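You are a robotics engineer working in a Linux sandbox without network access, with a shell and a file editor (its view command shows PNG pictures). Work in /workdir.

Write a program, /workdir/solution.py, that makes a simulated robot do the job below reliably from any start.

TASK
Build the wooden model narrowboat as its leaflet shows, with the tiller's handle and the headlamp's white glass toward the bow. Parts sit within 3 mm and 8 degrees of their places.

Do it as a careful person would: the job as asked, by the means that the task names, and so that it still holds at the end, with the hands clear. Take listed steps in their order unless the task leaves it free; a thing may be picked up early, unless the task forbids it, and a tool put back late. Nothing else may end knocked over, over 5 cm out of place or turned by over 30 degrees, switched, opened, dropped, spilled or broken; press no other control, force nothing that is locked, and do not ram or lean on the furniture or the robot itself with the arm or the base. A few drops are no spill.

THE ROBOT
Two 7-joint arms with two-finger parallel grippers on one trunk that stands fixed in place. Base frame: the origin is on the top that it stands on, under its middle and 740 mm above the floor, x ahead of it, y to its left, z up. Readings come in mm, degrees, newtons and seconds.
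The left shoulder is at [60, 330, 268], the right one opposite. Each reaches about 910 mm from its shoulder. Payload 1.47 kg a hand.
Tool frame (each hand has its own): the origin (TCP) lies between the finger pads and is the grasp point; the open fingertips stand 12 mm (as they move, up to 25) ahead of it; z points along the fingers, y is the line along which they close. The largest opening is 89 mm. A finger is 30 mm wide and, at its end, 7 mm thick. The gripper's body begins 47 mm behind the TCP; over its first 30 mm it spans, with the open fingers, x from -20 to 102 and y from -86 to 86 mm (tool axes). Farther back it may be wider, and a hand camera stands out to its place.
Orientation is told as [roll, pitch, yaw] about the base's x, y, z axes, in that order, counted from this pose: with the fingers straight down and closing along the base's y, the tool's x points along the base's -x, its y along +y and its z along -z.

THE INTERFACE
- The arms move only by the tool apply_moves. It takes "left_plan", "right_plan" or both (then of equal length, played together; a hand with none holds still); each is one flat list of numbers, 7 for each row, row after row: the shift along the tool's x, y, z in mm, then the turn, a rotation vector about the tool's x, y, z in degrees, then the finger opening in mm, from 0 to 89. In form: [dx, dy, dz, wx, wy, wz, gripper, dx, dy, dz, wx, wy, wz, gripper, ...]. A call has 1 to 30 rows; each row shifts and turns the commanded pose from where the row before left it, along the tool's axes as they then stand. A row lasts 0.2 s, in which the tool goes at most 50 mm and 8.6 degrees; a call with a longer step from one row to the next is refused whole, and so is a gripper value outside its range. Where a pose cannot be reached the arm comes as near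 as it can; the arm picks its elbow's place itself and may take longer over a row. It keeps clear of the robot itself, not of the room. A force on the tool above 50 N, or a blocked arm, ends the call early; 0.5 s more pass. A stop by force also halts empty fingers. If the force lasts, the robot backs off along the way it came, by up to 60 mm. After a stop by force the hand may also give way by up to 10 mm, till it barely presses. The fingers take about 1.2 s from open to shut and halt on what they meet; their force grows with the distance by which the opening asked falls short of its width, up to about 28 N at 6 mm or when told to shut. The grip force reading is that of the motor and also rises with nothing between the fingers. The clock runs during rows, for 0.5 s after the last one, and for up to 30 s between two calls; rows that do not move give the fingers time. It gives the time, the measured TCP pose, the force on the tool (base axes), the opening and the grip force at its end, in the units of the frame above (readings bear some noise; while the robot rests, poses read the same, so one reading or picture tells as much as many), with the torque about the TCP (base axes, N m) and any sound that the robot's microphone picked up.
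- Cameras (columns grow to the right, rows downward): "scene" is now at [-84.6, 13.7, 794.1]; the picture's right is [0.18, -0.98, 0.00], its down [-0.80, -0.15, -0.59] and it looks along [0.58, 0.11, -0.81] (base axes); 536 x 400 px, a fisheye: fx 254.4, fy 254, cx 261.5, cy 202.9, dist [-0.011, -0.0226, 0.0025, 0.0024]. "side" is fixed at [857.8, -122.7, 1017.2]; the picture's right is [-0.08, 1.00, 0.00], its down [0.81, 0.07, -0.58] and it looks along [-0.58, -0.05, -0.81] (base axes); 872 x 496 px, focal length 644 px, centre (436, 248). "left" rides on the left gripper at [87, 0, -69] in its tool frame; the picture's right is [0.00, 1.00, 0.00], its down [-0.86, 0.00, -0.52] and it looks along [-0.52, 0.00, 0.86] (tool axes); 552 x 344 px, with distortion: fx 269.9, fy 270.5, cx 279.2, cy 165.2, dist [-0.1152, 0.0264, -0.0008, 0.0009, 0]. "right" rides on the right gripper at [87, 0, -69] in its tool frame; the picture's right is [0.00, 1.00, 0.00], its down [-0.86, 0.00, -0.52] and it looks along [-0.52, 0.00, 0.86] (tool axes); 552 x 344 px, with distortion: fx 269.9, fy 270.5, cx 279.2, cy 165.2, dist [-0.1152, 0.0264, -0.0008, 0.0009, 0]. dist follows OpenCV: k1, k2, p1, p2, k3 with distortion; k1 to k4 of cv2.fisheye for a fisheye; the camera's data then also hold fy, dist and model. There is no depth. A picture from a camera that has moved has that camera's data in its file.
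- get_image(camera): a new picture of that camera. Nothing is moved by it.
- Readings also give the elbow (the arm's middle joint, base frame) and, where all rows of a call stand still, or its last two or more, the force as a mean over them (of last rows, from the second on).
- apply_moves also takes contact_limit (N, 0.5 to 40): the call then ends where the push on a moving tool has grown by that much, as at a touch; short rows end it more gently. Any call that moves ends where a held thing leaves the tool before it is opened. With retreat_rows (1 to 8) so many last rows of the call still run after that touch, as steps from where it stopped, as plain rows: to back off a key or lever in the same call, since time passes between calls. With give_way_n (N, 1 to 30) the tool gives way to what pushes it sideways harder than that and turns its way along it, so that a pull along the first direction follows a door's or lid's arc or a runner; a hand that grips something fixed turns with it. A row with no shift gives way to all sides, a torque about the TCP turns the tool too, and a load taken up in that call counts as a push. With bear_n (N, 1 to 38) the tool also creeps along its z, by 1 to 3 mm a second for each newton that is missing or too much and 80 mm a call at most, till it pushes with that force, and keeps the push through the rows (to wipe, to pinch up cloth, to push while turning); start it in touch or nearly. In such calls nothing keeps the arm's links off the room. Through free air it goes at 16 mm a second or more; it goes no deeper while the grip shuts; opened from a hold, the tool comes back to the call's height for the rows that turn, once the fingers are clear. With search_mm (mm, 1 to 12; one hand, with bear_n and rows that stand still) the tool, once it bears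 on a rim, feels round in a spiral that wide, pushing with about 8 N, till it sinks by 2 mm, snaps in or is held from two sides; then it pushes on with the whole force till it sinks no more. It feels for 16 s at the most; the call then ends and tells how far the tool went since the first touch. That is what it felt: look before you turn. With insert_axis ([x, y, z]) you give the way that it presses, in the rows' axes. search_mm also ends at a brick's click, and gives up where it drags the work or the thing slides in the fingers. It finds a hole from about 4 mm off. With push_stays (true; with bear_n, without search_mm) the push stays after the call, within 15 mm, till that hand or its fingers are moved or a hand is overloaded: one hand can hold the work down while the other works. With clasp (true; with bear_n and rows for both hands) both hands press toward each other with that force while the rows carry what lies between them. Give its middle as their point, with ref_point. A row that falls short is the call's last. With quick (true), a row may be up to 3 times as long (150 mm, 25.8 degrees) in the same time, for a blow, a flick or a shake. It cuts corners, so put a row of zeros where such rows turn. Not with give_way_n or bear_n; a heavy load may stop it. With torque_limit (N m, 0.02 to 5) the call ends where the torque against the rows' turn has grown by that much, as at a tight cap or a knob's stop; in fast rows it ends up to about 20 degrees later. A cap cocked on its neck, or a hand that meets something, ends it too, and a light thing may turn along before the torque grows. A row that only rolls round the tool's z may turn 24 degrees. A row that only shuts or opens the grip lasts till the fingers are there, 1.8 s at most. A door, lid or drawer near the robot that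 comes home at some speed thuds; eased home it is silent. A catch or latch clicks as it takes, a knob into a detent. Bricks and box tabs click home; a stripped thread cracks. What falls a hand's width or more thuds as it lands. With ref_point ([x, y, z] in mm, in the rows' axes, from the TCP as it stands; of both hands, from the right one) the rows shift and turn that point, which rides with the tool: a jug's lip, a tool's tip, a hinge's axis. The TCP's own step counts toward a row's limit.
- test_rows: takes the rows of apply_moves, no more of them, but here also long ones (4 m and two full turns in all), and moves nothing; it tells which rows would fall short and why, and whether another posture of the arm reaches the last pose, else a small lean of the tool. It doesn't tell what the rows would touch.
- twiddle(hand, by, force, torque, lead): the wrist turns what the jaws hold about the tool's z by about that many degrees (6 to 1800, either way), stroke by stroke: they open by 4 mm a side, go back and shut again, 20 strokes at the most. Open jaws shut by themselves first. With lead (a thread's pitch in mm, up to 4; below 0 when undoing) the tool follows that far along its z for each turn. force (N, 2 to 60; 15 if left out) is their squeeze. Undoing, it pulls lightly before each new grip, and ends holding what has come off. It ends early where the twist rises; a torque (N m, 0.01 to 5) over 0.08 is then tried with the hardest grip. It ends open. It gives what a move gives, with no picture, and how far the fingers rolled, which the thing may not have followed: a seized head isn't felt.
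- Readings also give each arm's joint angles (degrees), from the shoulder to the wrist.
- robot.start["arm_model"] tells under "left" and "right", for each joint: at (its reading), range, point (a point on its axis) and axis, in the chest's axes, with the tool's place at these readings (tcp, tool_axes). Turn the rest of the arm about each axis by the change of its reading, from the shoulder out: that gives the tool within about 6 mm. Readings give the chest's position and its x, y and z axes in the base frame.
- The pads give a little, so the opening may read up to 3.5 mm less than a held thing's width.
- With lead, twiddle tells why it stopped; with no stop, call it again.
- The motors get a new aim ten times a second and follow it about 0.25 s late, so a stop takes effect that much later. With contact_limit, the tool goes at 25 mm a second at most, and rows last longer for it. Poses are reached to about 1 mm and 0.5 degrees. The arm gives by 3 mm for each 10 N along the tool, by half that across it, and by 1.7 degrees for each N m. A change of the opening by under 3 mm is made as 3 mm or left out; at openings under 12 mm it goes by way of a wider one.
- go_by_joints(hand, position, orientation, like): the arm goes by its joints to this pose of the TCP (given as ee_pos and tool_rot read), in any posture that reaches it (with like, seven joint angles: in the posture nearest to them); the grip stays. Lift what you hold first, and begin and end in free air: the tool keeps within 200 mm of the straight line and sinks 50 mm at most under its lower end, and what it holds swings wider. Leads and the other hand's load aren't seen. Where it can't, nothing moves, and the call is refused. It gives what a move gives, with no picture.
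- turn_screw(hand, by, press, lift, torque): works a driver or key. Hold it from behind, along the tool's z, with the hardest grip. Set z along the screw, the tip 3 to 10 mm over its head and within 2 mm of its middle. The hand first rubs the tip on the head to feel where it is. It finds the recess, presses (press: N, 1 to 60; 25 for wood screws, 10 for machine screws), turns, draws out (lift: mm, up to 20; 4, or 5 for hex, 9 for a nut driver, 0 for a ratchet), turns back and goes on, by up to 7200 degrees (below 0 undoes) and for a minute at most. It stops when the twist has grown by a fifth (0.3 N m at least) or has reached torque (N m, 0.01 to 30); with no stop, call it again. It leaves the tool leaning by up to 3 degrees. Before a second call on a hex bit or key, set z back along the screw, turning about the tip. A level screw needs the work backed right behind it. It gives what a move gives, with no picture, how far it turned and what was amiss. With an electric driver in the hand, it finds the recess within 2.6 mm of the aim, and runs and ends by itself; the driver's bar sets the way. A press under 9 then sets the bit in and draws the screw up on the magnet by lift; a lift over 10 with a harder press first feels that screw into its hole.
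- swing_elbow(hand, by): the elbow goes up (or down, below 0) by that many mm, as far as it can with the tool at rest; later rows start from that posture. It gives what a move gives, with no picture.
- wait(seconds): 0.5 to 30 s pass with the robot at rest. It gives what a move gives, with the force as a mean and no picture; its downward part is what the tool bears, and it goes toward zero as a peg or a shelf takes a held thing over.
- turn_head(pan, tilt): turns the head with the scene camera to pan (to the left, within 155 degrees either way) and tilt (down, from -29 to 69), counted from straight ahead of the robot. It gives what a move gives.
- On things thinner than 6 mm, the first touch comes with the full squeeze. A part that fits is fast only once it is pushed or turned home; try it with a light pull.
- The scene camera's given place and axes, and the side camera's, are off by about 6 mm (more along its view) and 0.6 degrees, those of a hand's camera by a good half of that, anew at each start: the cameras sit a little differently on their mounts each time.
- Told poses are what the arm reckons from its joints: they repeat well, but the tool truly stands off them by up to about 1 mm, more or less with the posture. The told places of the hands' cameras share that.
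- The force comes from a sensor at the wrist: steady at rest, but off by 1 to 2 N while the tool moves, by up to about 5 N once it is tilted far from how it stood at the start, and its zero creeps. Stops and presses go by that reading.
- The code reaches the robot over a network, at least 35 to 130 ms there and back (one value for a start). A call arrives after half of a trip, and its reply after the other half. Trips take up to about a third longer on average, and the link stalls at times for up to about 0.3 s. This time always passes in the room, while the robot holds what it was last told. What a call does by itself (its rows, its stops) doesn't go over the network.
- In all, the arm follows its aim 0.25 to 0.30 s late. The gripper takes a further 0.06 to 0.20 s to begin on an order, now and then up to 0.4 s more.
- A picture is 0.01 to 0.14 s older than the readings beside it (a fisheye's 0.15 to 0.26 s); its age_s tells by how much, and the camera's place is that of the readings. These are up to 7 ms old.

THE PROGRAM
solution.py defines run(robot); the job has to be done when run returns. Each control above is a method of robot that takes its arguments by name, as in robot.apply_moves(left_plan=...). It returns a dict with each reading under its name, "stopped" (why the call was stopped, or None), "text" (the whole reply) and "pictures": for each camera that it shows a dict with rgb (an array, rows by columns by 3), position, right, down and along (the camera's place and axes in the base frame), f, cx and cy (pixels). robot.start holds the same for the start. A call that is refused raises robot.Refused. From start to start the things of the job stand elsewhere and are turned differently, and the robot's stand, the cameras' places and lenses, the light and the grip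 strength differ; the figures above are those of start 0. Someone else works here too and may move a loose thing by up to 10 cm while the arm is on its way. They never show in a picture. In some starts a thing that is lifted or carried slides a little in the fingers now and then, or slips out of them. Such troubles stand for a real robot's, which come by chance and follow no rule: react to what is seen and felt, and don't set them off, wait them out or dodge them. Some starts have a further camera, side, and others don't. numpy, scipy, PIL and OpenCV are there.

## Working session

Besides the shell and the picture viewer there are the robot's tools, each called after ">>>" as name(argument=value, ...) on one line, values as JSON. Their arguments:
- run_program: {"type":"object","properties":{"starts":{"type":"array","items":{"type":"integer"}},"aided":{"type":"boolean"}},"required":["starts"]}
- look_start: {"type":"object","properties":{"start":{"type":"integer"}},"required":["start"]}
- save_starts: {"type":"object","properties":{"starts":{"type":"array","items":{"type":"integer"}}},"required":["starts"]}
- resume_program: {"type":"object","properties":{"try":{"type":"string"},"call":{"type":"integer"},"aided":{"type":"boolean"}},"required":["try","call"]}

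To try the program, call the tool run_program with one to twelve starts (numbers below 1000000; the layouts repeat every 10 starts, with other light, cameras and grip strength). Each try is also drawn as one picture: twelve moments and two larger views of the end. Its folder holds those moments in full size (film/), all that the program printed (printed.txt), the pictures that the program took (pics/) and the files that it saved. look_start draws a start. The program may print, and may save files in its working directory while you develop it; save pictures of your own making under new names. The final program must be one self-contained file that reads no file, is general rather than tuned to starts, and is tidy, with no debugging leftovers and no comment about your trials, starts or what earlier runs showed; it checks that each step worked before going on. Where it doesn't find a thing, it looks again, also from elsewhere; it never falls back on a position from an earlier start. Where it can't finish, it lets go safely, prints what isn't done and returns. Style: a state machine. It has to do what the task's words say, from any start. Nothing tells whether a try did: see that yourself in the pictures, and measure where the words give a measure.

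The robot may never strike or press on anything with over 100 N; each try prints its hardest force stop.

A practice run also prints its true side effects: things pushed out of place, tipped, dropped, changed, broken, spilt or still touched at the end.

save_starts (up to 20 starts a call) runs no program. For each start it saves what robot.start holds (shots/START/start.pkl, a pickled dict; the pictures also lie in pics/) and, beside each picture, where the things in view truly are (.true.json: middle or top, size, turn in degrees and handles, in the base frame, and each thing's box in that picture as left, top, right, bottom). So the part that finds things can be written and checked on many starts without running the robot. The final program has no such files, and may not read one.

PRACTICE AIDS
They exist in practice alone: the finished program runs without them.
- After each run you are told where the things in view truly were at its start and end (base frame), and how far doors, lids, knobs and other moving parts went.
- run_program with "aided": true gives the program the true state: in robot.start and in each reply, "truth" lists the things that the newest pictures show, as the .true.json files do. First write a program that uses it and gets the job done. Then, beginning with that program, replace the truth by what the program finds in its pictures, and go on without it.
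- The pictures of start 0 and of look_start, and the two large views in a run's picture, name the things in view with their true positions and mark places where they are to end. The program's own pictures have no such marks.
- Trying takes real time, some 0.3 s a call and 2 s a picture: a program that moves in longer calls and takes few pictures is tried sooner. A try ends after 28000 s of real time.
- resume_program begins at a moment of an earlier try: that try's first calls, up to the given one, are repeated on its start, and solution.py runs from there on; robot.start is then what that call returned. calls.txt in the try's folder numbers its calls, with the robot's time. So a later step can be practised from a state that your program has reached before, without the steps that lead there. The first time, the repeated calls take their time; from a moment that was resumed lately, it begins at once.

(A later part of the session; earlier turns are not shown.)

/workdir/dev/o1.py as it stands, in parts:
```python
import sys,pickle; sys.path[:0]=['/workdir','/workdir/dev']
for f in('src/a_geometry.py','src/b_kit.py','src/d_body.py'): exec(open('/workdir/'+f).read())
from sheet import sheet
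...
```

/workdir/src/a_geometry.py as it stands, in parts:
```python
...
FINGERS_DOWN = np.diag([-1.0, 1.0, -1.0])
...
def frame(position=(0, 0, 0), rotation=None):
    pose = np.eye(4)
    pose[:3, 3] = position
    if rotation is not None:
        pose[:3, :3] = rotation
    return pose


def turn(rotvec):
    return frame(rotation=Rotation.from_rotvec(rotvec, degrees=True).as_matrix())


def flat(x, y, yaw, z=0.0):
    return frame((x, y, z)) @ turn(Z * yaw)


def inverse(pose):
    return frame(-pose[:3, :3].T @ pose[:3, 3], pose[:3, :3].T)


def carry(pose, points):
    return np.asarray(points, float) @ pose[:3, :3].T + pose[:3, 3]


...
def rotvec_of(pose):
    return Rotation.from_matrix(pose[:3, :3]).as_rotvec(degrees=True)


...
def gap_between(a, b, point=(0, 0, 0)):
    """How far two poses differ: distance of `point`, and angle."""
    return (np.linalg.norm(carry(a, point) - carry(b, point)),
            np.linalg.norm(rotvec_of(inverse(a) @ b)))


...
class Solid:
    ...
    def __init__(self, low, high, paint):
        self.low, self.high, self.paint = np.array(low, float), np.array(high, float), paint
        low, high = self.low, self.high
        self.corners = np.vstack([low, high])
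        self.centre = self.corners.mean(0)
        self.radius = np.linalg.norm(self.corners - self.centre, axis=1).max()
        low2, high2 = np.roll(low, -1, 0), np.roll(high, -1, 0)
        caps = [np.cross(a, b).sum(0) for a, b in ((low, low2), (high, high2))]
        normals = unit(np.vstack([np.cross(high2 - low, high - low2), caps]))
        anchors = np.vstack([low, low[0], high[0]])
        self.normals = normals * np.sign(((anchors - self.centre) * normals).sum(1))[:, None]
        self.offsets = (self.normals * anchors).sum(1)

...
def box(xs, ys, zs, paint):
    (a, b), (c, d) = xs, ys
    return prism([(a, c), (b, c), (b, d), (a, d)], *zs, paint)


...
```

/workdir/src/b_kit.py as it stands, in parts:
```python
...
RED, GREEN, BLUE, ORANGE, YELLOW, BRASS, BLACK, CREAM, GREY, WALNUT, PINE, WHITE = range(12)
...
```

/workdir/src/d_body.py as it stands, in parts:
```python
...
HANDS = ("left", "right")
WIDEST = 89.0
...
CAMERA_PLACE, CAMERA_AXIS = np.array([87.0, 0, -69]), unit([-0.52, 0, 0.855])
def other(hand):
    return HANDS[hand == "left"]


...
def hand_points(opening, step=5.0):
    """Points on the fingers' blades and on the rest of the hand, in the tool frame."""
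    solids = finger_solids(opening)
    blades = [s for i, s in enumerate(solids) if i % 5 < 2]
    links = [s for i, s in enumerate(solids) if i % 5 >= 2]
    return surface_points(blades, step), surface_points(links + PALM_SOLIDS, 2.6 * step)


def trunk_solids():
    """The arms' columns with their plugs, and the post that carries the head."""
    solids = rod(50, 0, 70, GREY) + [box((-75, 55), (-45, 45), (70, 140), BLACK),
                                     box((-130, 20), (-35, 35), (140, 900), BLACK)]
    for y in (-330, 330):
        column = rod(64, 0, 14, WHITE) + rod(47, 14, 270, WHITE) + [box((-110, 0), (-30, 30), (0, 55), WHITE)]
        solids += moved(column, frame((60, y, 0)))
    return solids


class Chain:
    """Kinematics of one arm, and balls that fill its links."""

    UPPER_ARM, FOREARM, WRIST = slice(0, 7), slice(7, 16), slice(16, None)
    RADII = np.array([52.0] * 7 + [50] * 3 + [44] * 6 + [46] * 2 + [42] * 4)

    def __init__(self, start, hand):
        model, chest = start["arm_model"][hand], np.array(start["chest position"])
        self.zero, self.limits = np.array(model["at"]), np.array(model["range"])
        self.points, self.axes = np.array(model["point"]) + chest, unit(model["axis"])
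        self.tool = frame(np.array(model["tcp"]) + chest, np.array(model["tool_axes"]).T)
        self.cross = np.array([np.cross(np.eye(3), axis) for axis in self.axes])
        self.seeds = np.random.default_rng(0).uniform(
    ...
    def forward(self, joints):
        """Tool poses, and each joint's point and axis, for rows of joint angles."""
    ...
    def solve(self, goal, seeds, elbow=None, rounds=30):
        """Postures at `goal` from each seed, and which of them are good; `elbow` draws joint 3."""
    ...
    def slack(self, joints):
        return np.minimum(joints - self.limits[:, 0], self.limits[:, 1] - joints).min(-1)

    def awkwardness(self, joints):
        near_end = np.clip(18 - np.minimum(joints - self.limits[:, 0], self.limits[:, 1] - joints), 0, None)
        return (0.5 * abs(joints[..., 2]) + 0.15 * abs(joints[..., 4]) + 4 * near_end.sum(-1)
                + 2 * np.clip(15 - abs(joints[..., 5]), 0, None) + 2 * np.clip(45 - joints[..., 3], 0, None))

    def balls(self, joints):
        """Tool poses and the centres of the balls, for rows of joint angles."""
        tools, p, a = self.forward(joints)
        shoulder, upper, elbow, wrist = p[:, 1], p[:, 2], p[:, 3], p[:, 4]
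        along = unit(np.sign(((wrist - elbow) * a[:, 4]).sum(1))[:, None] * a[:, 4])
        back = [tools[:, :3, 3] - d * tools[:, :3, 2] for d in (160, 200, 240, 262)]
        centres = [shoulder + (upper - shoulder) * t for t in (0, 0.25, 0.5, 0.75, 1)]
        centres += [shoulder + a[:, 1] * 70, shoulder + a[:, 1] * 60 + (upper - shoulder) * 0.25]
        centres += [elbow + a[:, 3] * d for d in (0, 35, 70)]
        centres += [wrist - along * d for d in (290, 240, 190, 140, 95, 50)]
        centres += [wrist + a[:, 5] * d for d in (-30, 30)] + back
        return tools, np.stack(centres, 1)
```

View /workdir/v/a.png

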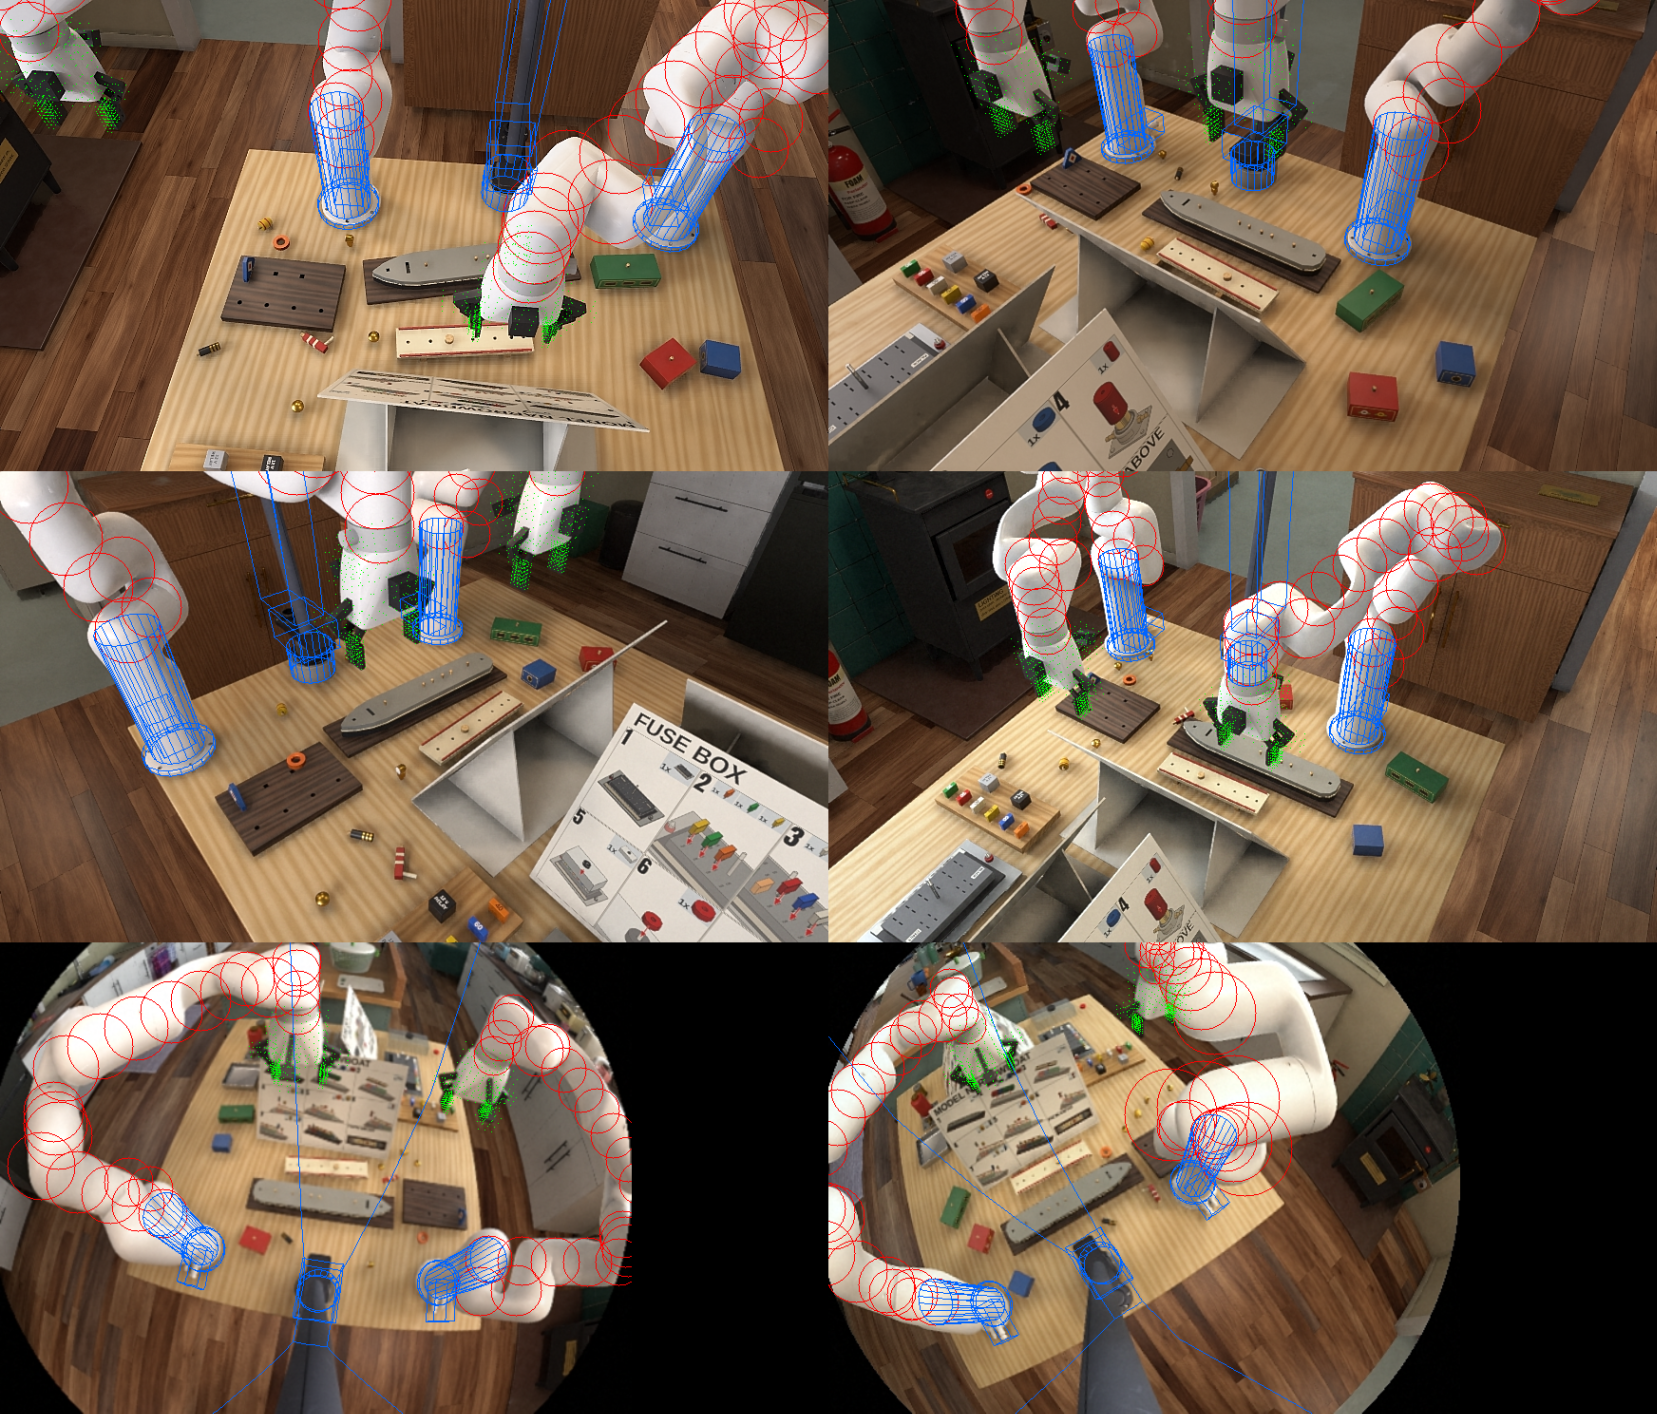

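```bash
cd /workdir; python3 - <<'E'
s=open('src/d_body.py').read()
s=s.replace("[shoulder + a[:, 1] * 70, shoulder + a[:, 1] * 60 + (upper - shoulder) * 0.25]","[shoulder - a[:, 1] * 70, shoulder - a[:, 1] * 60 + (upper - shoulder) * 0.25]")
s=s.replace("centres += [wrist + a[:, 5] * d for d in (-30, 30)] + back","centres += [wrist - along * d + a[:, 5] * e for d, e in ((120, 45), (65, 70))]\n        centres += [wrist + a[:, 5] * d for d in (0, 60)] + back")
s=s.replace("slice(0, 7), slice(7, 16), slice(16, None)","slice(0, 7), slice(7, 18), slice(18, None)")
s=s.replace("[52.0] * 7 + [50] * 3 + [44] * 6 + [46] * 2 + [42] * 4","[50.0] * 10 + [42] * 6 + [36] * 2 + [44] * 2 + [42] * 4")
s=s.replace("box((-75, 55), (-45, 45), (70, 140), BLACK)","box((-75, 70), (-45, 45), (70, 140), BLACK)")
open('src/d_body.py','w').write(s)
E
cat > src/e_motion.py <<'E'


# ---------------------------------------------------------------- motion

FAR = 60.0  # clearances beyond this are not told apart


class Trouble(Exception):
    """A step did not work out."""


def clearance(solids, points, limit=FAR):
    """Each point's distance from the table and the solids, up to `limit`."""
    spots = points.reshape(-1, 3)
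    least = np.minimum(spots[:, 2], limit)
    low, high = spots.min(0) - limit, spots.max(0) + limit
    for solid in solids:
        if (solid.most > low).all() and (solid.least < high).all():
            near = np.flatnonzero(((spots > solid.least - limit) & (spots < solid.most + limit)).all(1))
            least[near] = np.minimum(least[near], solid.clearance(spots[near]))
    return least.reshape(points.shape[:-1])


def ball_gaps(a, radii_a, b, radii_b):
    """For each row, the least gap between balls a and balls b."""
    squares = (a * a).sum(-1)[:, :, None] + (b * b).sum(-1)[:, None] - 2 * a @ b.transpose(0, 2, 1)
    return (np.sqrt(np.maximum(squares, 0)) - np.reshape(radii_a, (-1, 1)) - radii_b).min((1, 2))


def tool_pose(position, roll_pitch_yaw):
    return frame(position, Rotation.from_euler("xyz", roll_pitch_yaw, degrees=True).as_matrix() @ FINGERS_DOWN)


def raised(pose, height):
    return frame(Z * height) @ pose


def between(a, b, share):
    return frame(a[:3, 3] + share * (b[:3, 3] - a[:3, 3]),
                 (a @ turn(share * rotvec_of(inverse(a) @ b)))[:3, :3])


class Arm:
    """One arm: its readings, its straight moves, and its planned moves through the room."""

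    def __init__(self, robot, hand, readings):
        self.robot, self.hand, self.readings = robot, hand, readings
        self.chain = Chain(robot.start, hand)
        self.trunk = trunk_solids()
        self.mate = None
        self.aim = self.pose
        self.grip = WIDEST
        self.load = np.zeros((0, 3))
        self.random = np.random.default_rng(1)

    def reading(self, name):
        return np.array(self.readings[f"{self.hand}_{name}"], float)

    @property
    def pose(self):
        return tool_pose(self.reading("ee_pos"), self.reading("tool_rot"))

    @property
    def joints(self):
        return self.reading("joint angles")

    @property
    def opening(self):
        return float(self.reading("opening"))

    def bulk(self):
        """Balls that fill the arm and its hand as they stand."""
        tools, centres = self.chain.balls(self.joints)
        hand = carry(tools[0], [(0, 45, -65), (0, -45, -65), (0, 35, -10), (0, -35, -10), (0, 0, -115), (85, 0, -80)])
        return np.vstack([centres[0], hand]), np.r_[Chain.RADII, 45, 45, 36, 36, 55, 30]

    # -- what is possible

    def link_room(self, joints, solids, opening=None):
        """For rows of joint angles, the links' room from the things, and the arm's room from the robot."""
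        tools, balls = self.chain.balls(joints)
        hand = np.vstack(hand_points(round(self.opening if opening is None else opening), 14.0))
        hand = hand @ tools[:, :3, :3].transpose(0, 2, 1) + tools[:, None, :3, 3]
        radii, upper, fore, wrist = Chain.RADII, Chain.UPPER_ARM, Chain.FOREARM, Chain.WRIST
        outer = slice(fore.start, None)
        mate, mate_radii = self.mate.bulk()
        gaps = [(clearance(solids + self.trunk, balls[:, outer], FAR + 50) - radii[outer]).min(1),
                clearance(self.trunk, hand).min(1) - 4,
                ball_gaps(balls, radii, mate[None], mate_radii) - 15,
                ball_gaps(hand, 0, mate[None], mate_radii) - 15,
                ball_gaps(balls[:, wrist], radii[wrist], balls[:, upper], radii[upper]) + 8,
                ball_gaps(hand, 0, balls[:, :wrist.start], radii[:wrist.start])]
        return np.min(gaps, axis=0)

    def room(self, joints, solids, opening=None, load=None):
        """For rows of joint angles, the room left round the whole arm and what it carries."""
        tools = self.chain.forward(joints)[0]
        points = np.vstack([*hand_points(round(self.opening if opening is None else opening), 14.0),
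                            self.load if load is None else load])
        points = points @ tools[:, :3, :3].transpose(0, 2, 1) + tools[:, None, :3, 3]
        return np.minimum(self.link_room(joints, solids, opening) + 8, clearance(solids + self.trunk, points).min(1))

    def postures(self, poses, solids, opening=None, near=None):
        """Good postures at the first of some poses from which the others are reached too, best first."""
        near = self.joints if near is None else near
        seeds = np.vstack([near, self.chain.seeds])
        for elbows in (np.zeros(len(seeds)), np.resize([50.0, -50.0, 25.0, -25.0], len(seeds))):
            first, good = self.chain.solve(poses[0], seeds, elbows)
            first = first[good]
            first = first[np.unique(np.round(first / 6), axis=0, return_index=True)[1]]
            joints, cost = first, 0.05 * abs(first - near).sum(1)
            for pose in poses:
                if not len(first):
                    break
                joints, good = self.chain.solve(pose, joints, rounds=6)
                room = self.link_room(joints, solids, opening)
                good &= room > 5
                cost = cost + (self.chain.awkwardness(joints) + 2 * np.clip(25 - room, 0, None)) / len(poses)
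                first, joints, cost = first[good], joints[good], cost[good]
            if len(first):
                return sorted(zip(cost, first), key=lambda pair: pair[0])
        return []

    def route(self, goal, solids):
        """Postures that lead clear of everything from the present one to `goal`, or None."""
        start = self.joints
        ends = self.room(np.array([start, goal]), solids)

        def free(a, b):
            steps = np.linspace(a, b, int((abs(b - a) * [1, 1, 0.7, 0.8, 0.5, 0.5, 0.3]).sum() / 3) + 2)
            need = np.min([np.full(len(steps), 22.0)] + [
                room - 1.5 + 0.5 * abs(steps - end).max(1) for room, end in zip(ends, (start, goal))], axis=0)
            return all((self.room(steps[k::3], solids) > need[k::3]).all() for k in range(min(3, len(steps))))

        if free(start, goal):
            return [goal]
        tools = self.chain.forward(np.array([start, goal]))[0]
        trees = [[start]], [[goal]]
        for height in (50, 110, 190):
            lifted, good = self.chain.solve(raised(tools, height), [start, goal], rounds=10)
            for tree, posture, reached in zip(trees, lifted, good):
                if reached and free(tree[-1][-1], posture):
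                    tree.append(tree[-1] + [posture])
            if free(trees[0][-1][-1], trees[1][-1][-1]):
                return trees[0][-1][1:] + trees[1][-1][::-1]
        for attempt in range(150):
            spread = np.array([25, 20, 12, 20, 30, 20, 40]) * (1 + attempt / 60)
            via = start + (goal - start) * self.random.random() + self.random.normal(0, spread)
            if self.chain.slack(via) < 5 or self.room(via, solids)[0] < 30:
                continue
            links = []
            for tree in trees:
                path = min(tree, key=lambda path: abs(path[-1] - via).sum())
                if free(path[-1], via):
                    tree.append(path + [via])
                    links.append(path)
            if len(links) == 2:
                return links[0][1:] + [via] + links[1][::-1]
        return None

    # -- moves

    def _call(self, control, **arguments):
        reply = control(**arguments)
        self.readings.update(reply)
        return reply["stopped"]

    def rows_to(self, goal, pace):
        shift, rotvec = goal[:3, 3] - self.aim[:3, 3], rotvec_of(inverse(self.aim) @ goal)
        count = int(min(30, max(np.linalg.norm(shift) / pace, np.linalg.norm(rotvec) / 6) + 1))
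        return [[*(between(self.aim, goal, k / count)[:3, :3].T @ shift / count), *(rotvec / count), self.grip]
                for k in range(count)]

    def play(self, rows, **options):
        plan = [float(number) for row in rows for number in row]
        return self._call(self.robot.apply_moves, **{f"{self.hand}_plan": plan}, **options)

    def slide(self, goal, pace=25.0, **options):
        """Goes straight to a pose. Returns why it stopped short, or None."""
        stopped = self.play(self.rows_to(goal, pace), **options)
        miss, twist = gap_between(goal, self.pose)
        self.aim = self.pose if stopped or miss > 4 or twist > 3 else goal
        return stopped or ("fell short" if miss > 4 or twist > 3 else None)

    def settle(self, goal, within=0.3, tries=4):
        """Works off what is left between the measured pose and `goal`."""
        for _ in range(tries):
            miss, twist = gap_between(goal, self.pose, (0, 0, 25))
            if miss < within and twist < 0.4:
                break
            self.aim = between(goal, self.pose, 0.8)
            self.slide(goal)

    def set_grip(self, opening):
        self.grip = float(np.clip(opening, 0, WIDEST))
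        self.play([[0, 0, 0, 0, 0, 0, self.grip]])

    def _leg(self, goal, posture):
        angles = Rotation.from_matrix(goal[:3, :3] @ FINGERS_DOWN).as_euler("xyz", degrees=True)
        stopped = self._call(self.robot.go_by_joints, hand=self.hand, position=goal[:3, 3].tolist(),
                             orientation=angles.tolist(), like=posture.tolist())
        self.aim = self.pose if stopped else goal
        if stopped:
            raise Trouble(f"the {self.hand} arm was stopped on its way: {stopped}")

    def travel(self, goal, posture, solids):
        """Goes by the joints to `goal`, in about that posture. Returns whether there was a way."""
        posture = self.chain.solve(goal, posture, rounds=8)[0][0]
        route = self.route(posture, solids)
        if route is None:
            return False
        try:
            for end in route:
                start = self.joints
                count = int((abs(end - start) / [50, 50, 60, 60, 90, 70, 200]).max()) + 1
                for step in np.linspace(start, end, count + 1)[1:]:
                    self._leg(goal if np.allclose(step, posture) else self.chain.forward(step)[0][0], step)
        except self.robot.Refused:
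            return False
        return gap_between(goal, self.pose)[0] < 5

    def go(self, goal, solids):
        """Goes to a pose in the free, in any good posture."""
        return any(self.travel(goal, posture, solids) for _, posture in self.postures([goal], solids)[:3])


def camera_pose(target, distance, bearing, elevation):
    """The tool pose from which its camera looks down at `target`, seen just clear of the fingers."""
    tool = turn(Z * bearing) @ tool_pose((0, 0, 0), (0, elevation - 53.0, 0))
    sight = carry(turn(Z * bearing) @ turn(Y * elevation), X)
    return frame(target - distance * sight - carry(tool, CAMERA_PLACE)) @ tool
E
python3 - <<'E'
s=open('/workdir/src/a_geometry.py').read()
s=s.replace("""        self.centre = self.corners.mean(0)
        self.radius = np.linalg.norm(self.corners - self.centre, axis=1).max()
        low2""","""        self.centre, self.least, self.most = self.corners.mean(0), self.corners.min(0), self.corners.max(0)
        self.radius = np.linalg.norm(self.corners - self.centre, axis=1).max()
        low2""")
open('/workdir/src/a_geometry.py','w').write(s)
E
cat > dev/t5.py <<'E'

import pickle,time
def run(robot):
    rd=dict(robot.start); A={h:Arm(robot,h,rd) for h in HANDS}
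    for h in HANDS: A[h].mate=A[other(h)]
    W=[box((420,900),(-420,420),(0,275),GREY),box((620,1200),(-420,420),(0,600),GREY),box((0,900),(-700,700),(0,60),GREY)]
    out=[]
    def pic(h,tag):
        r=robot.get_image(camera=h); out.append(dict(tag=tag,hand=h,pic=r['pictures'][h],truth=r.get('truth'),rd={k:v for k,v in rd.items() if k not in('pictures','truth','text')})); return r.get('truth')
    for h in HANDS:
        a=A[h]; p=a.pose; a.slide(frame((min(p[0,3],380),p[1,3],max(p[2,3],330)),p[:3,:3]))
    def park(h):
        s=1 if h=='left' else -1
        print('park',A[h].go(tool_pose((150,s*650,330),(0,0,s*-90+180)),W))
    def look(h,t,d,bs,e,tag):
        a=A[h]; t0=time.time(); c=[]
        for b in bs:
            g=camera_pose(np.array(t,float),d,b,e); ps=a.postures([g],W)
            if ps and a.room(ps[0][1],W)[0]>15: c.append((ps[0][0],b,g,ps[0][1]))
        t1=time.time()
        for cost,b,g,q in sorted(c,key=lambda x:x[0]):
            ok=a.travel(g,q,W); print(h,t,b,round(cost),q.round(),ok,round(t1-t0,1),round(time.time()-t1,1))
            if ok: robot.wait(seconds=.5); return pic(h,tag)
        print('NONE',h,t,bs)
    park('right'); truth={}
    for h,s in(('left',1),('right',-1)):
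        for t,bs,e in(((400,s*130,0),(0,s*-30),70),((430,s*430,0),(0,30,-30),75),((110,s*500,0),(180,150,-150,120,-120),65),((130,s*130,0),(180,150,-150),70)):
            for x in look(h,t,400,bs,e,'survey') or []: truth[x['name'],x['centre'][0]//30]=x
        hull=[v for k,v in truth.items() if k[0]=='model hull'][0]; H=flat(*hull['centre'][:2],hull['yaw'])
        for x,d,b,e in((-130,190,0,80),(-130,170,-90*s,50),(130,190,0,45),(130,170,90*s,60),(0,260,180,65)):
            look(h,carry(H,(x,0,42)),d,(b,b+25,b-25),e,'calib')
        if h=='right':
            for k,v in truth.items():
                if v['size'][0]<60 and 'relay' not in k[0] and 'fuse' not in k[0] and v['centre'][1]<0:
                    look(h,v['centre'],170,range(0,360,60),70,'close')
        park(h)
    pickle.dump(out,open('survey.pkl','wb'))
E
cat src/a_geometry.py src/b_kit.py src/d_body.py src/e_motion.py dev/t5.py > solution.py
```

```text
(no output)
```

>>> run_program(starts=[6], aided=true)

```text
start 6: the program ran to its end; ended at 182 s after 114 calls; force stops 0; side effects: none; picture: runs/007_start6/film.png
truly, at the start (base frame, mm): model hull middle [255.0, -70.0, 26.0], turned -90.0 degrees; red cabin middle [124.0, 88.0, 21.0], turned -46.0 degrees; blue cabin middle [224.0, 403.0, 17.0], turned -101.0 degrees; green cabin middle [275.0, 256.0, 21.0], turned -36.0 degrees; cabin roof middle [369.0, -33.0, 21.0], turned -92.0 degrees; model chimney middle [411.0, -426.0, 7.0], turned 66.0 degrees; model water can middle [523.0, -311.0, 10.0], turned -152.0 degrees; mushroom vent middle [477.0, -459.0, 12.0], turned -146.0 degrees; mushroom vent middle [45.0, -476.0, 12.0], turned 81.0 degrees; model life ring middle [367.0, -444.0, 15.0], turned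 85.0 degrees; model tiller middle [403.0, -288.0, 6.0], turned 81.0 degrees; bow board middle [255.0, -503.0, 32.0], turned -90.0 degrees; model headlamp middle [172.0, -461.0, 18.0], turned -152.0 degrees; model boat leaflet middle [531.0, -22.0, 133.0], turned -90.0 degrees; roof rest middle [369.0, -33.0, 6.0], turned -92.0 degrees; grey relay middle [620.0, -460.0, 26.0], turned 0.0 degrees
truly, at the end (base frame, mm): model hull middle [255.0, -70.0, 26.0], turned -90.0 degrees; red cabin middle [124.0, 88.0, 21.0], turned -46.0 degrees; blue cabin middle [224.0, 403.0, 17.0], turned -101.0 degrees; green cabin middle [275.0, 256.0, 21.0], turned -36.0 degrees; cabin roof middle [369.0, -33.0, 21.0], turned -92.0 degrees; model chimney middle [411.0, -426.0, 7.0], turned 66.0 degrees; model water can middle [523.0, -311.0, 10.0], turned -152.0 degrees; mushroom vent middle [477.0, -459.0, 12.0], turned -146.0 degrees; mushroom vent middle [45.0, -476.0, 12.0], turned 81.0 degrees; model life ring middle [367.0, -444.0, 15.0], turned 85.0 degrees; model tiller middle [403.0, -288.0, 6.0], turned 81.0 degrees; bow board middle [255.0, -503.0, 32.0], turned -90.0 degrees; model headlamp middle [172.0, -461.0, 18.0], turned -152.0 degrees; peg board middle [290.0, -425.0, 8.0], turned -90.0 degrees
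park True
left (400, 130, 0) 0 7 [  31.  -16.   -0.  123.    9.   88. -151.] True 0.1 0.4
left (430, 430, 0) -30 21 [-11. -12.  -0. 118. -14.  90. 141.] True 0.2 2.3
left (110, 500, 0) -120 17 [-71. -53.   0. 153.   3.  68. -11.] True 0.3 1.0
left (130, 130, 0) 150 12 [ 68. -55.   0. 154. -11.  68.  41.] True 0.1 1.1
left [255.  60.  42.] 25 20 [  38.   -7.   -0.  144.   28.   60. -135.] True 0.2 0.9
left [255.  60.  42.] -115 17 [ 50. -18.  -0. 157.   4.  39. 112.] True 0.1 1.3
left [ 255. -200.   42.] 25 19 [ 76.  26.   0. 100. -10.  56. -73.] False 0.1 0.2
left [ 255. -200.   42.] 0 19 [ 76.  21.   0. 108. -10.  49. -97.] False 0.1 0.8
left [ 255. -200.   42.] -25 19 [  75.   17.    0.  116.   -9.   43. -124.] True 0.1 1.5
left [ 255. -200.   42.] 65 7 [ 69.  23.  -0. 108.   7.  44. -51.] True 0.1 0.4
left [255. -70.  42.] 155 10 [ 64.  -3.  -0. 129. -11.  45.  46.] True 0.1 0.6
park True
right (400, -130, 0) 0 9 [  30.  -16.    0.  123.    9.   88. -151.] True 0.1 1.6
right (430, -430, 0) 30 21 [-11. -12.  -0. 118. -14.  90. 141.] True 0.1 2.2
right (110, -500, 0) 120 17 [-71. -53.   0. 153.   3.  68. -11.] True 0.2 1.0
right (130, -130, 0) -150 12 [ 68. -55.   0. 154. -11.  68.  41.] True 0.1 1.2
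right [255.  60.  42.] 25 20 [  56.   20.   -0.  107.   14.   77. -155.] True 0.1 1.1
right [255.  60.  42.] 115 20 [ 61.   1.   0. 138.   4.  39. 123.] True 0.2 1.5
right [ 255. -200.   42.] 25 58 [ 76. -26. -26. 158. 157. -41.  43.] True 0.1 3.2
right [ 255. -200.   42.] -65 62 [ 30. -41.  -0. 172.   9.  48. -91.] True 0.1 3.2
right [255. -70.  42.] 205 11 [ 53. -27.   0. 152.  -8.  45.  33.] True 0.1 0.7
NONE right [411.0, -426.0, 7.0] range(0, 360, 60)
NONE right [523.0, -311.0, 10.0] range(0, 360, 60)
NONE right [477.0, -459.0, 12.0] range(0, 360, 60)
NONE right [45.0, -476.0, 12.0] range(0, 360, 60)
NONE right [367.0, -444.0, 15.0] range(0, 360, 60)
NONE right [403.0, -288.0, 6.0] range(0, 360, 60)
right [255.0, -503.0, 32.0] 0 14 [-33. -17.  -1. 156. -12.  56. 154.] True 0.2 3.1
NONE right [172.0, -461.0, 18.0] range(0, 360, 60)
park True
```

```bash
cd /workdir; sed -i "s/box((0,900),(-700,700),(0,60),GREY)/box((0,900),(-700,700),(0,45),GREY)/; s/look(h,v\['centre'\],170/look(h,v['centre'],180/; s/print(h,t,b,round(cost),q.round(),ok,round(t1-t0,1),round(time.time()-t1,1))/pass/" dev/t5.py
cat >> dev/t5.py <<'E'
_leg0=Arm._leg
def _leg(self,goal,posture):
    try: _leg0(self,goal,posture)
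    except self.robot.Refused as e:
        print('REF',self.hand,e,self.joints,posture.round(1),goal[:3,3].round(),self.pose[:3,3].round()); raise
Arm._leg=_leg
E
cat src/a_geometry.py src/b_kit.py src/d_body.py src/e_motion.py dev/t5.py > solution.py
```

```text
(no output)
```

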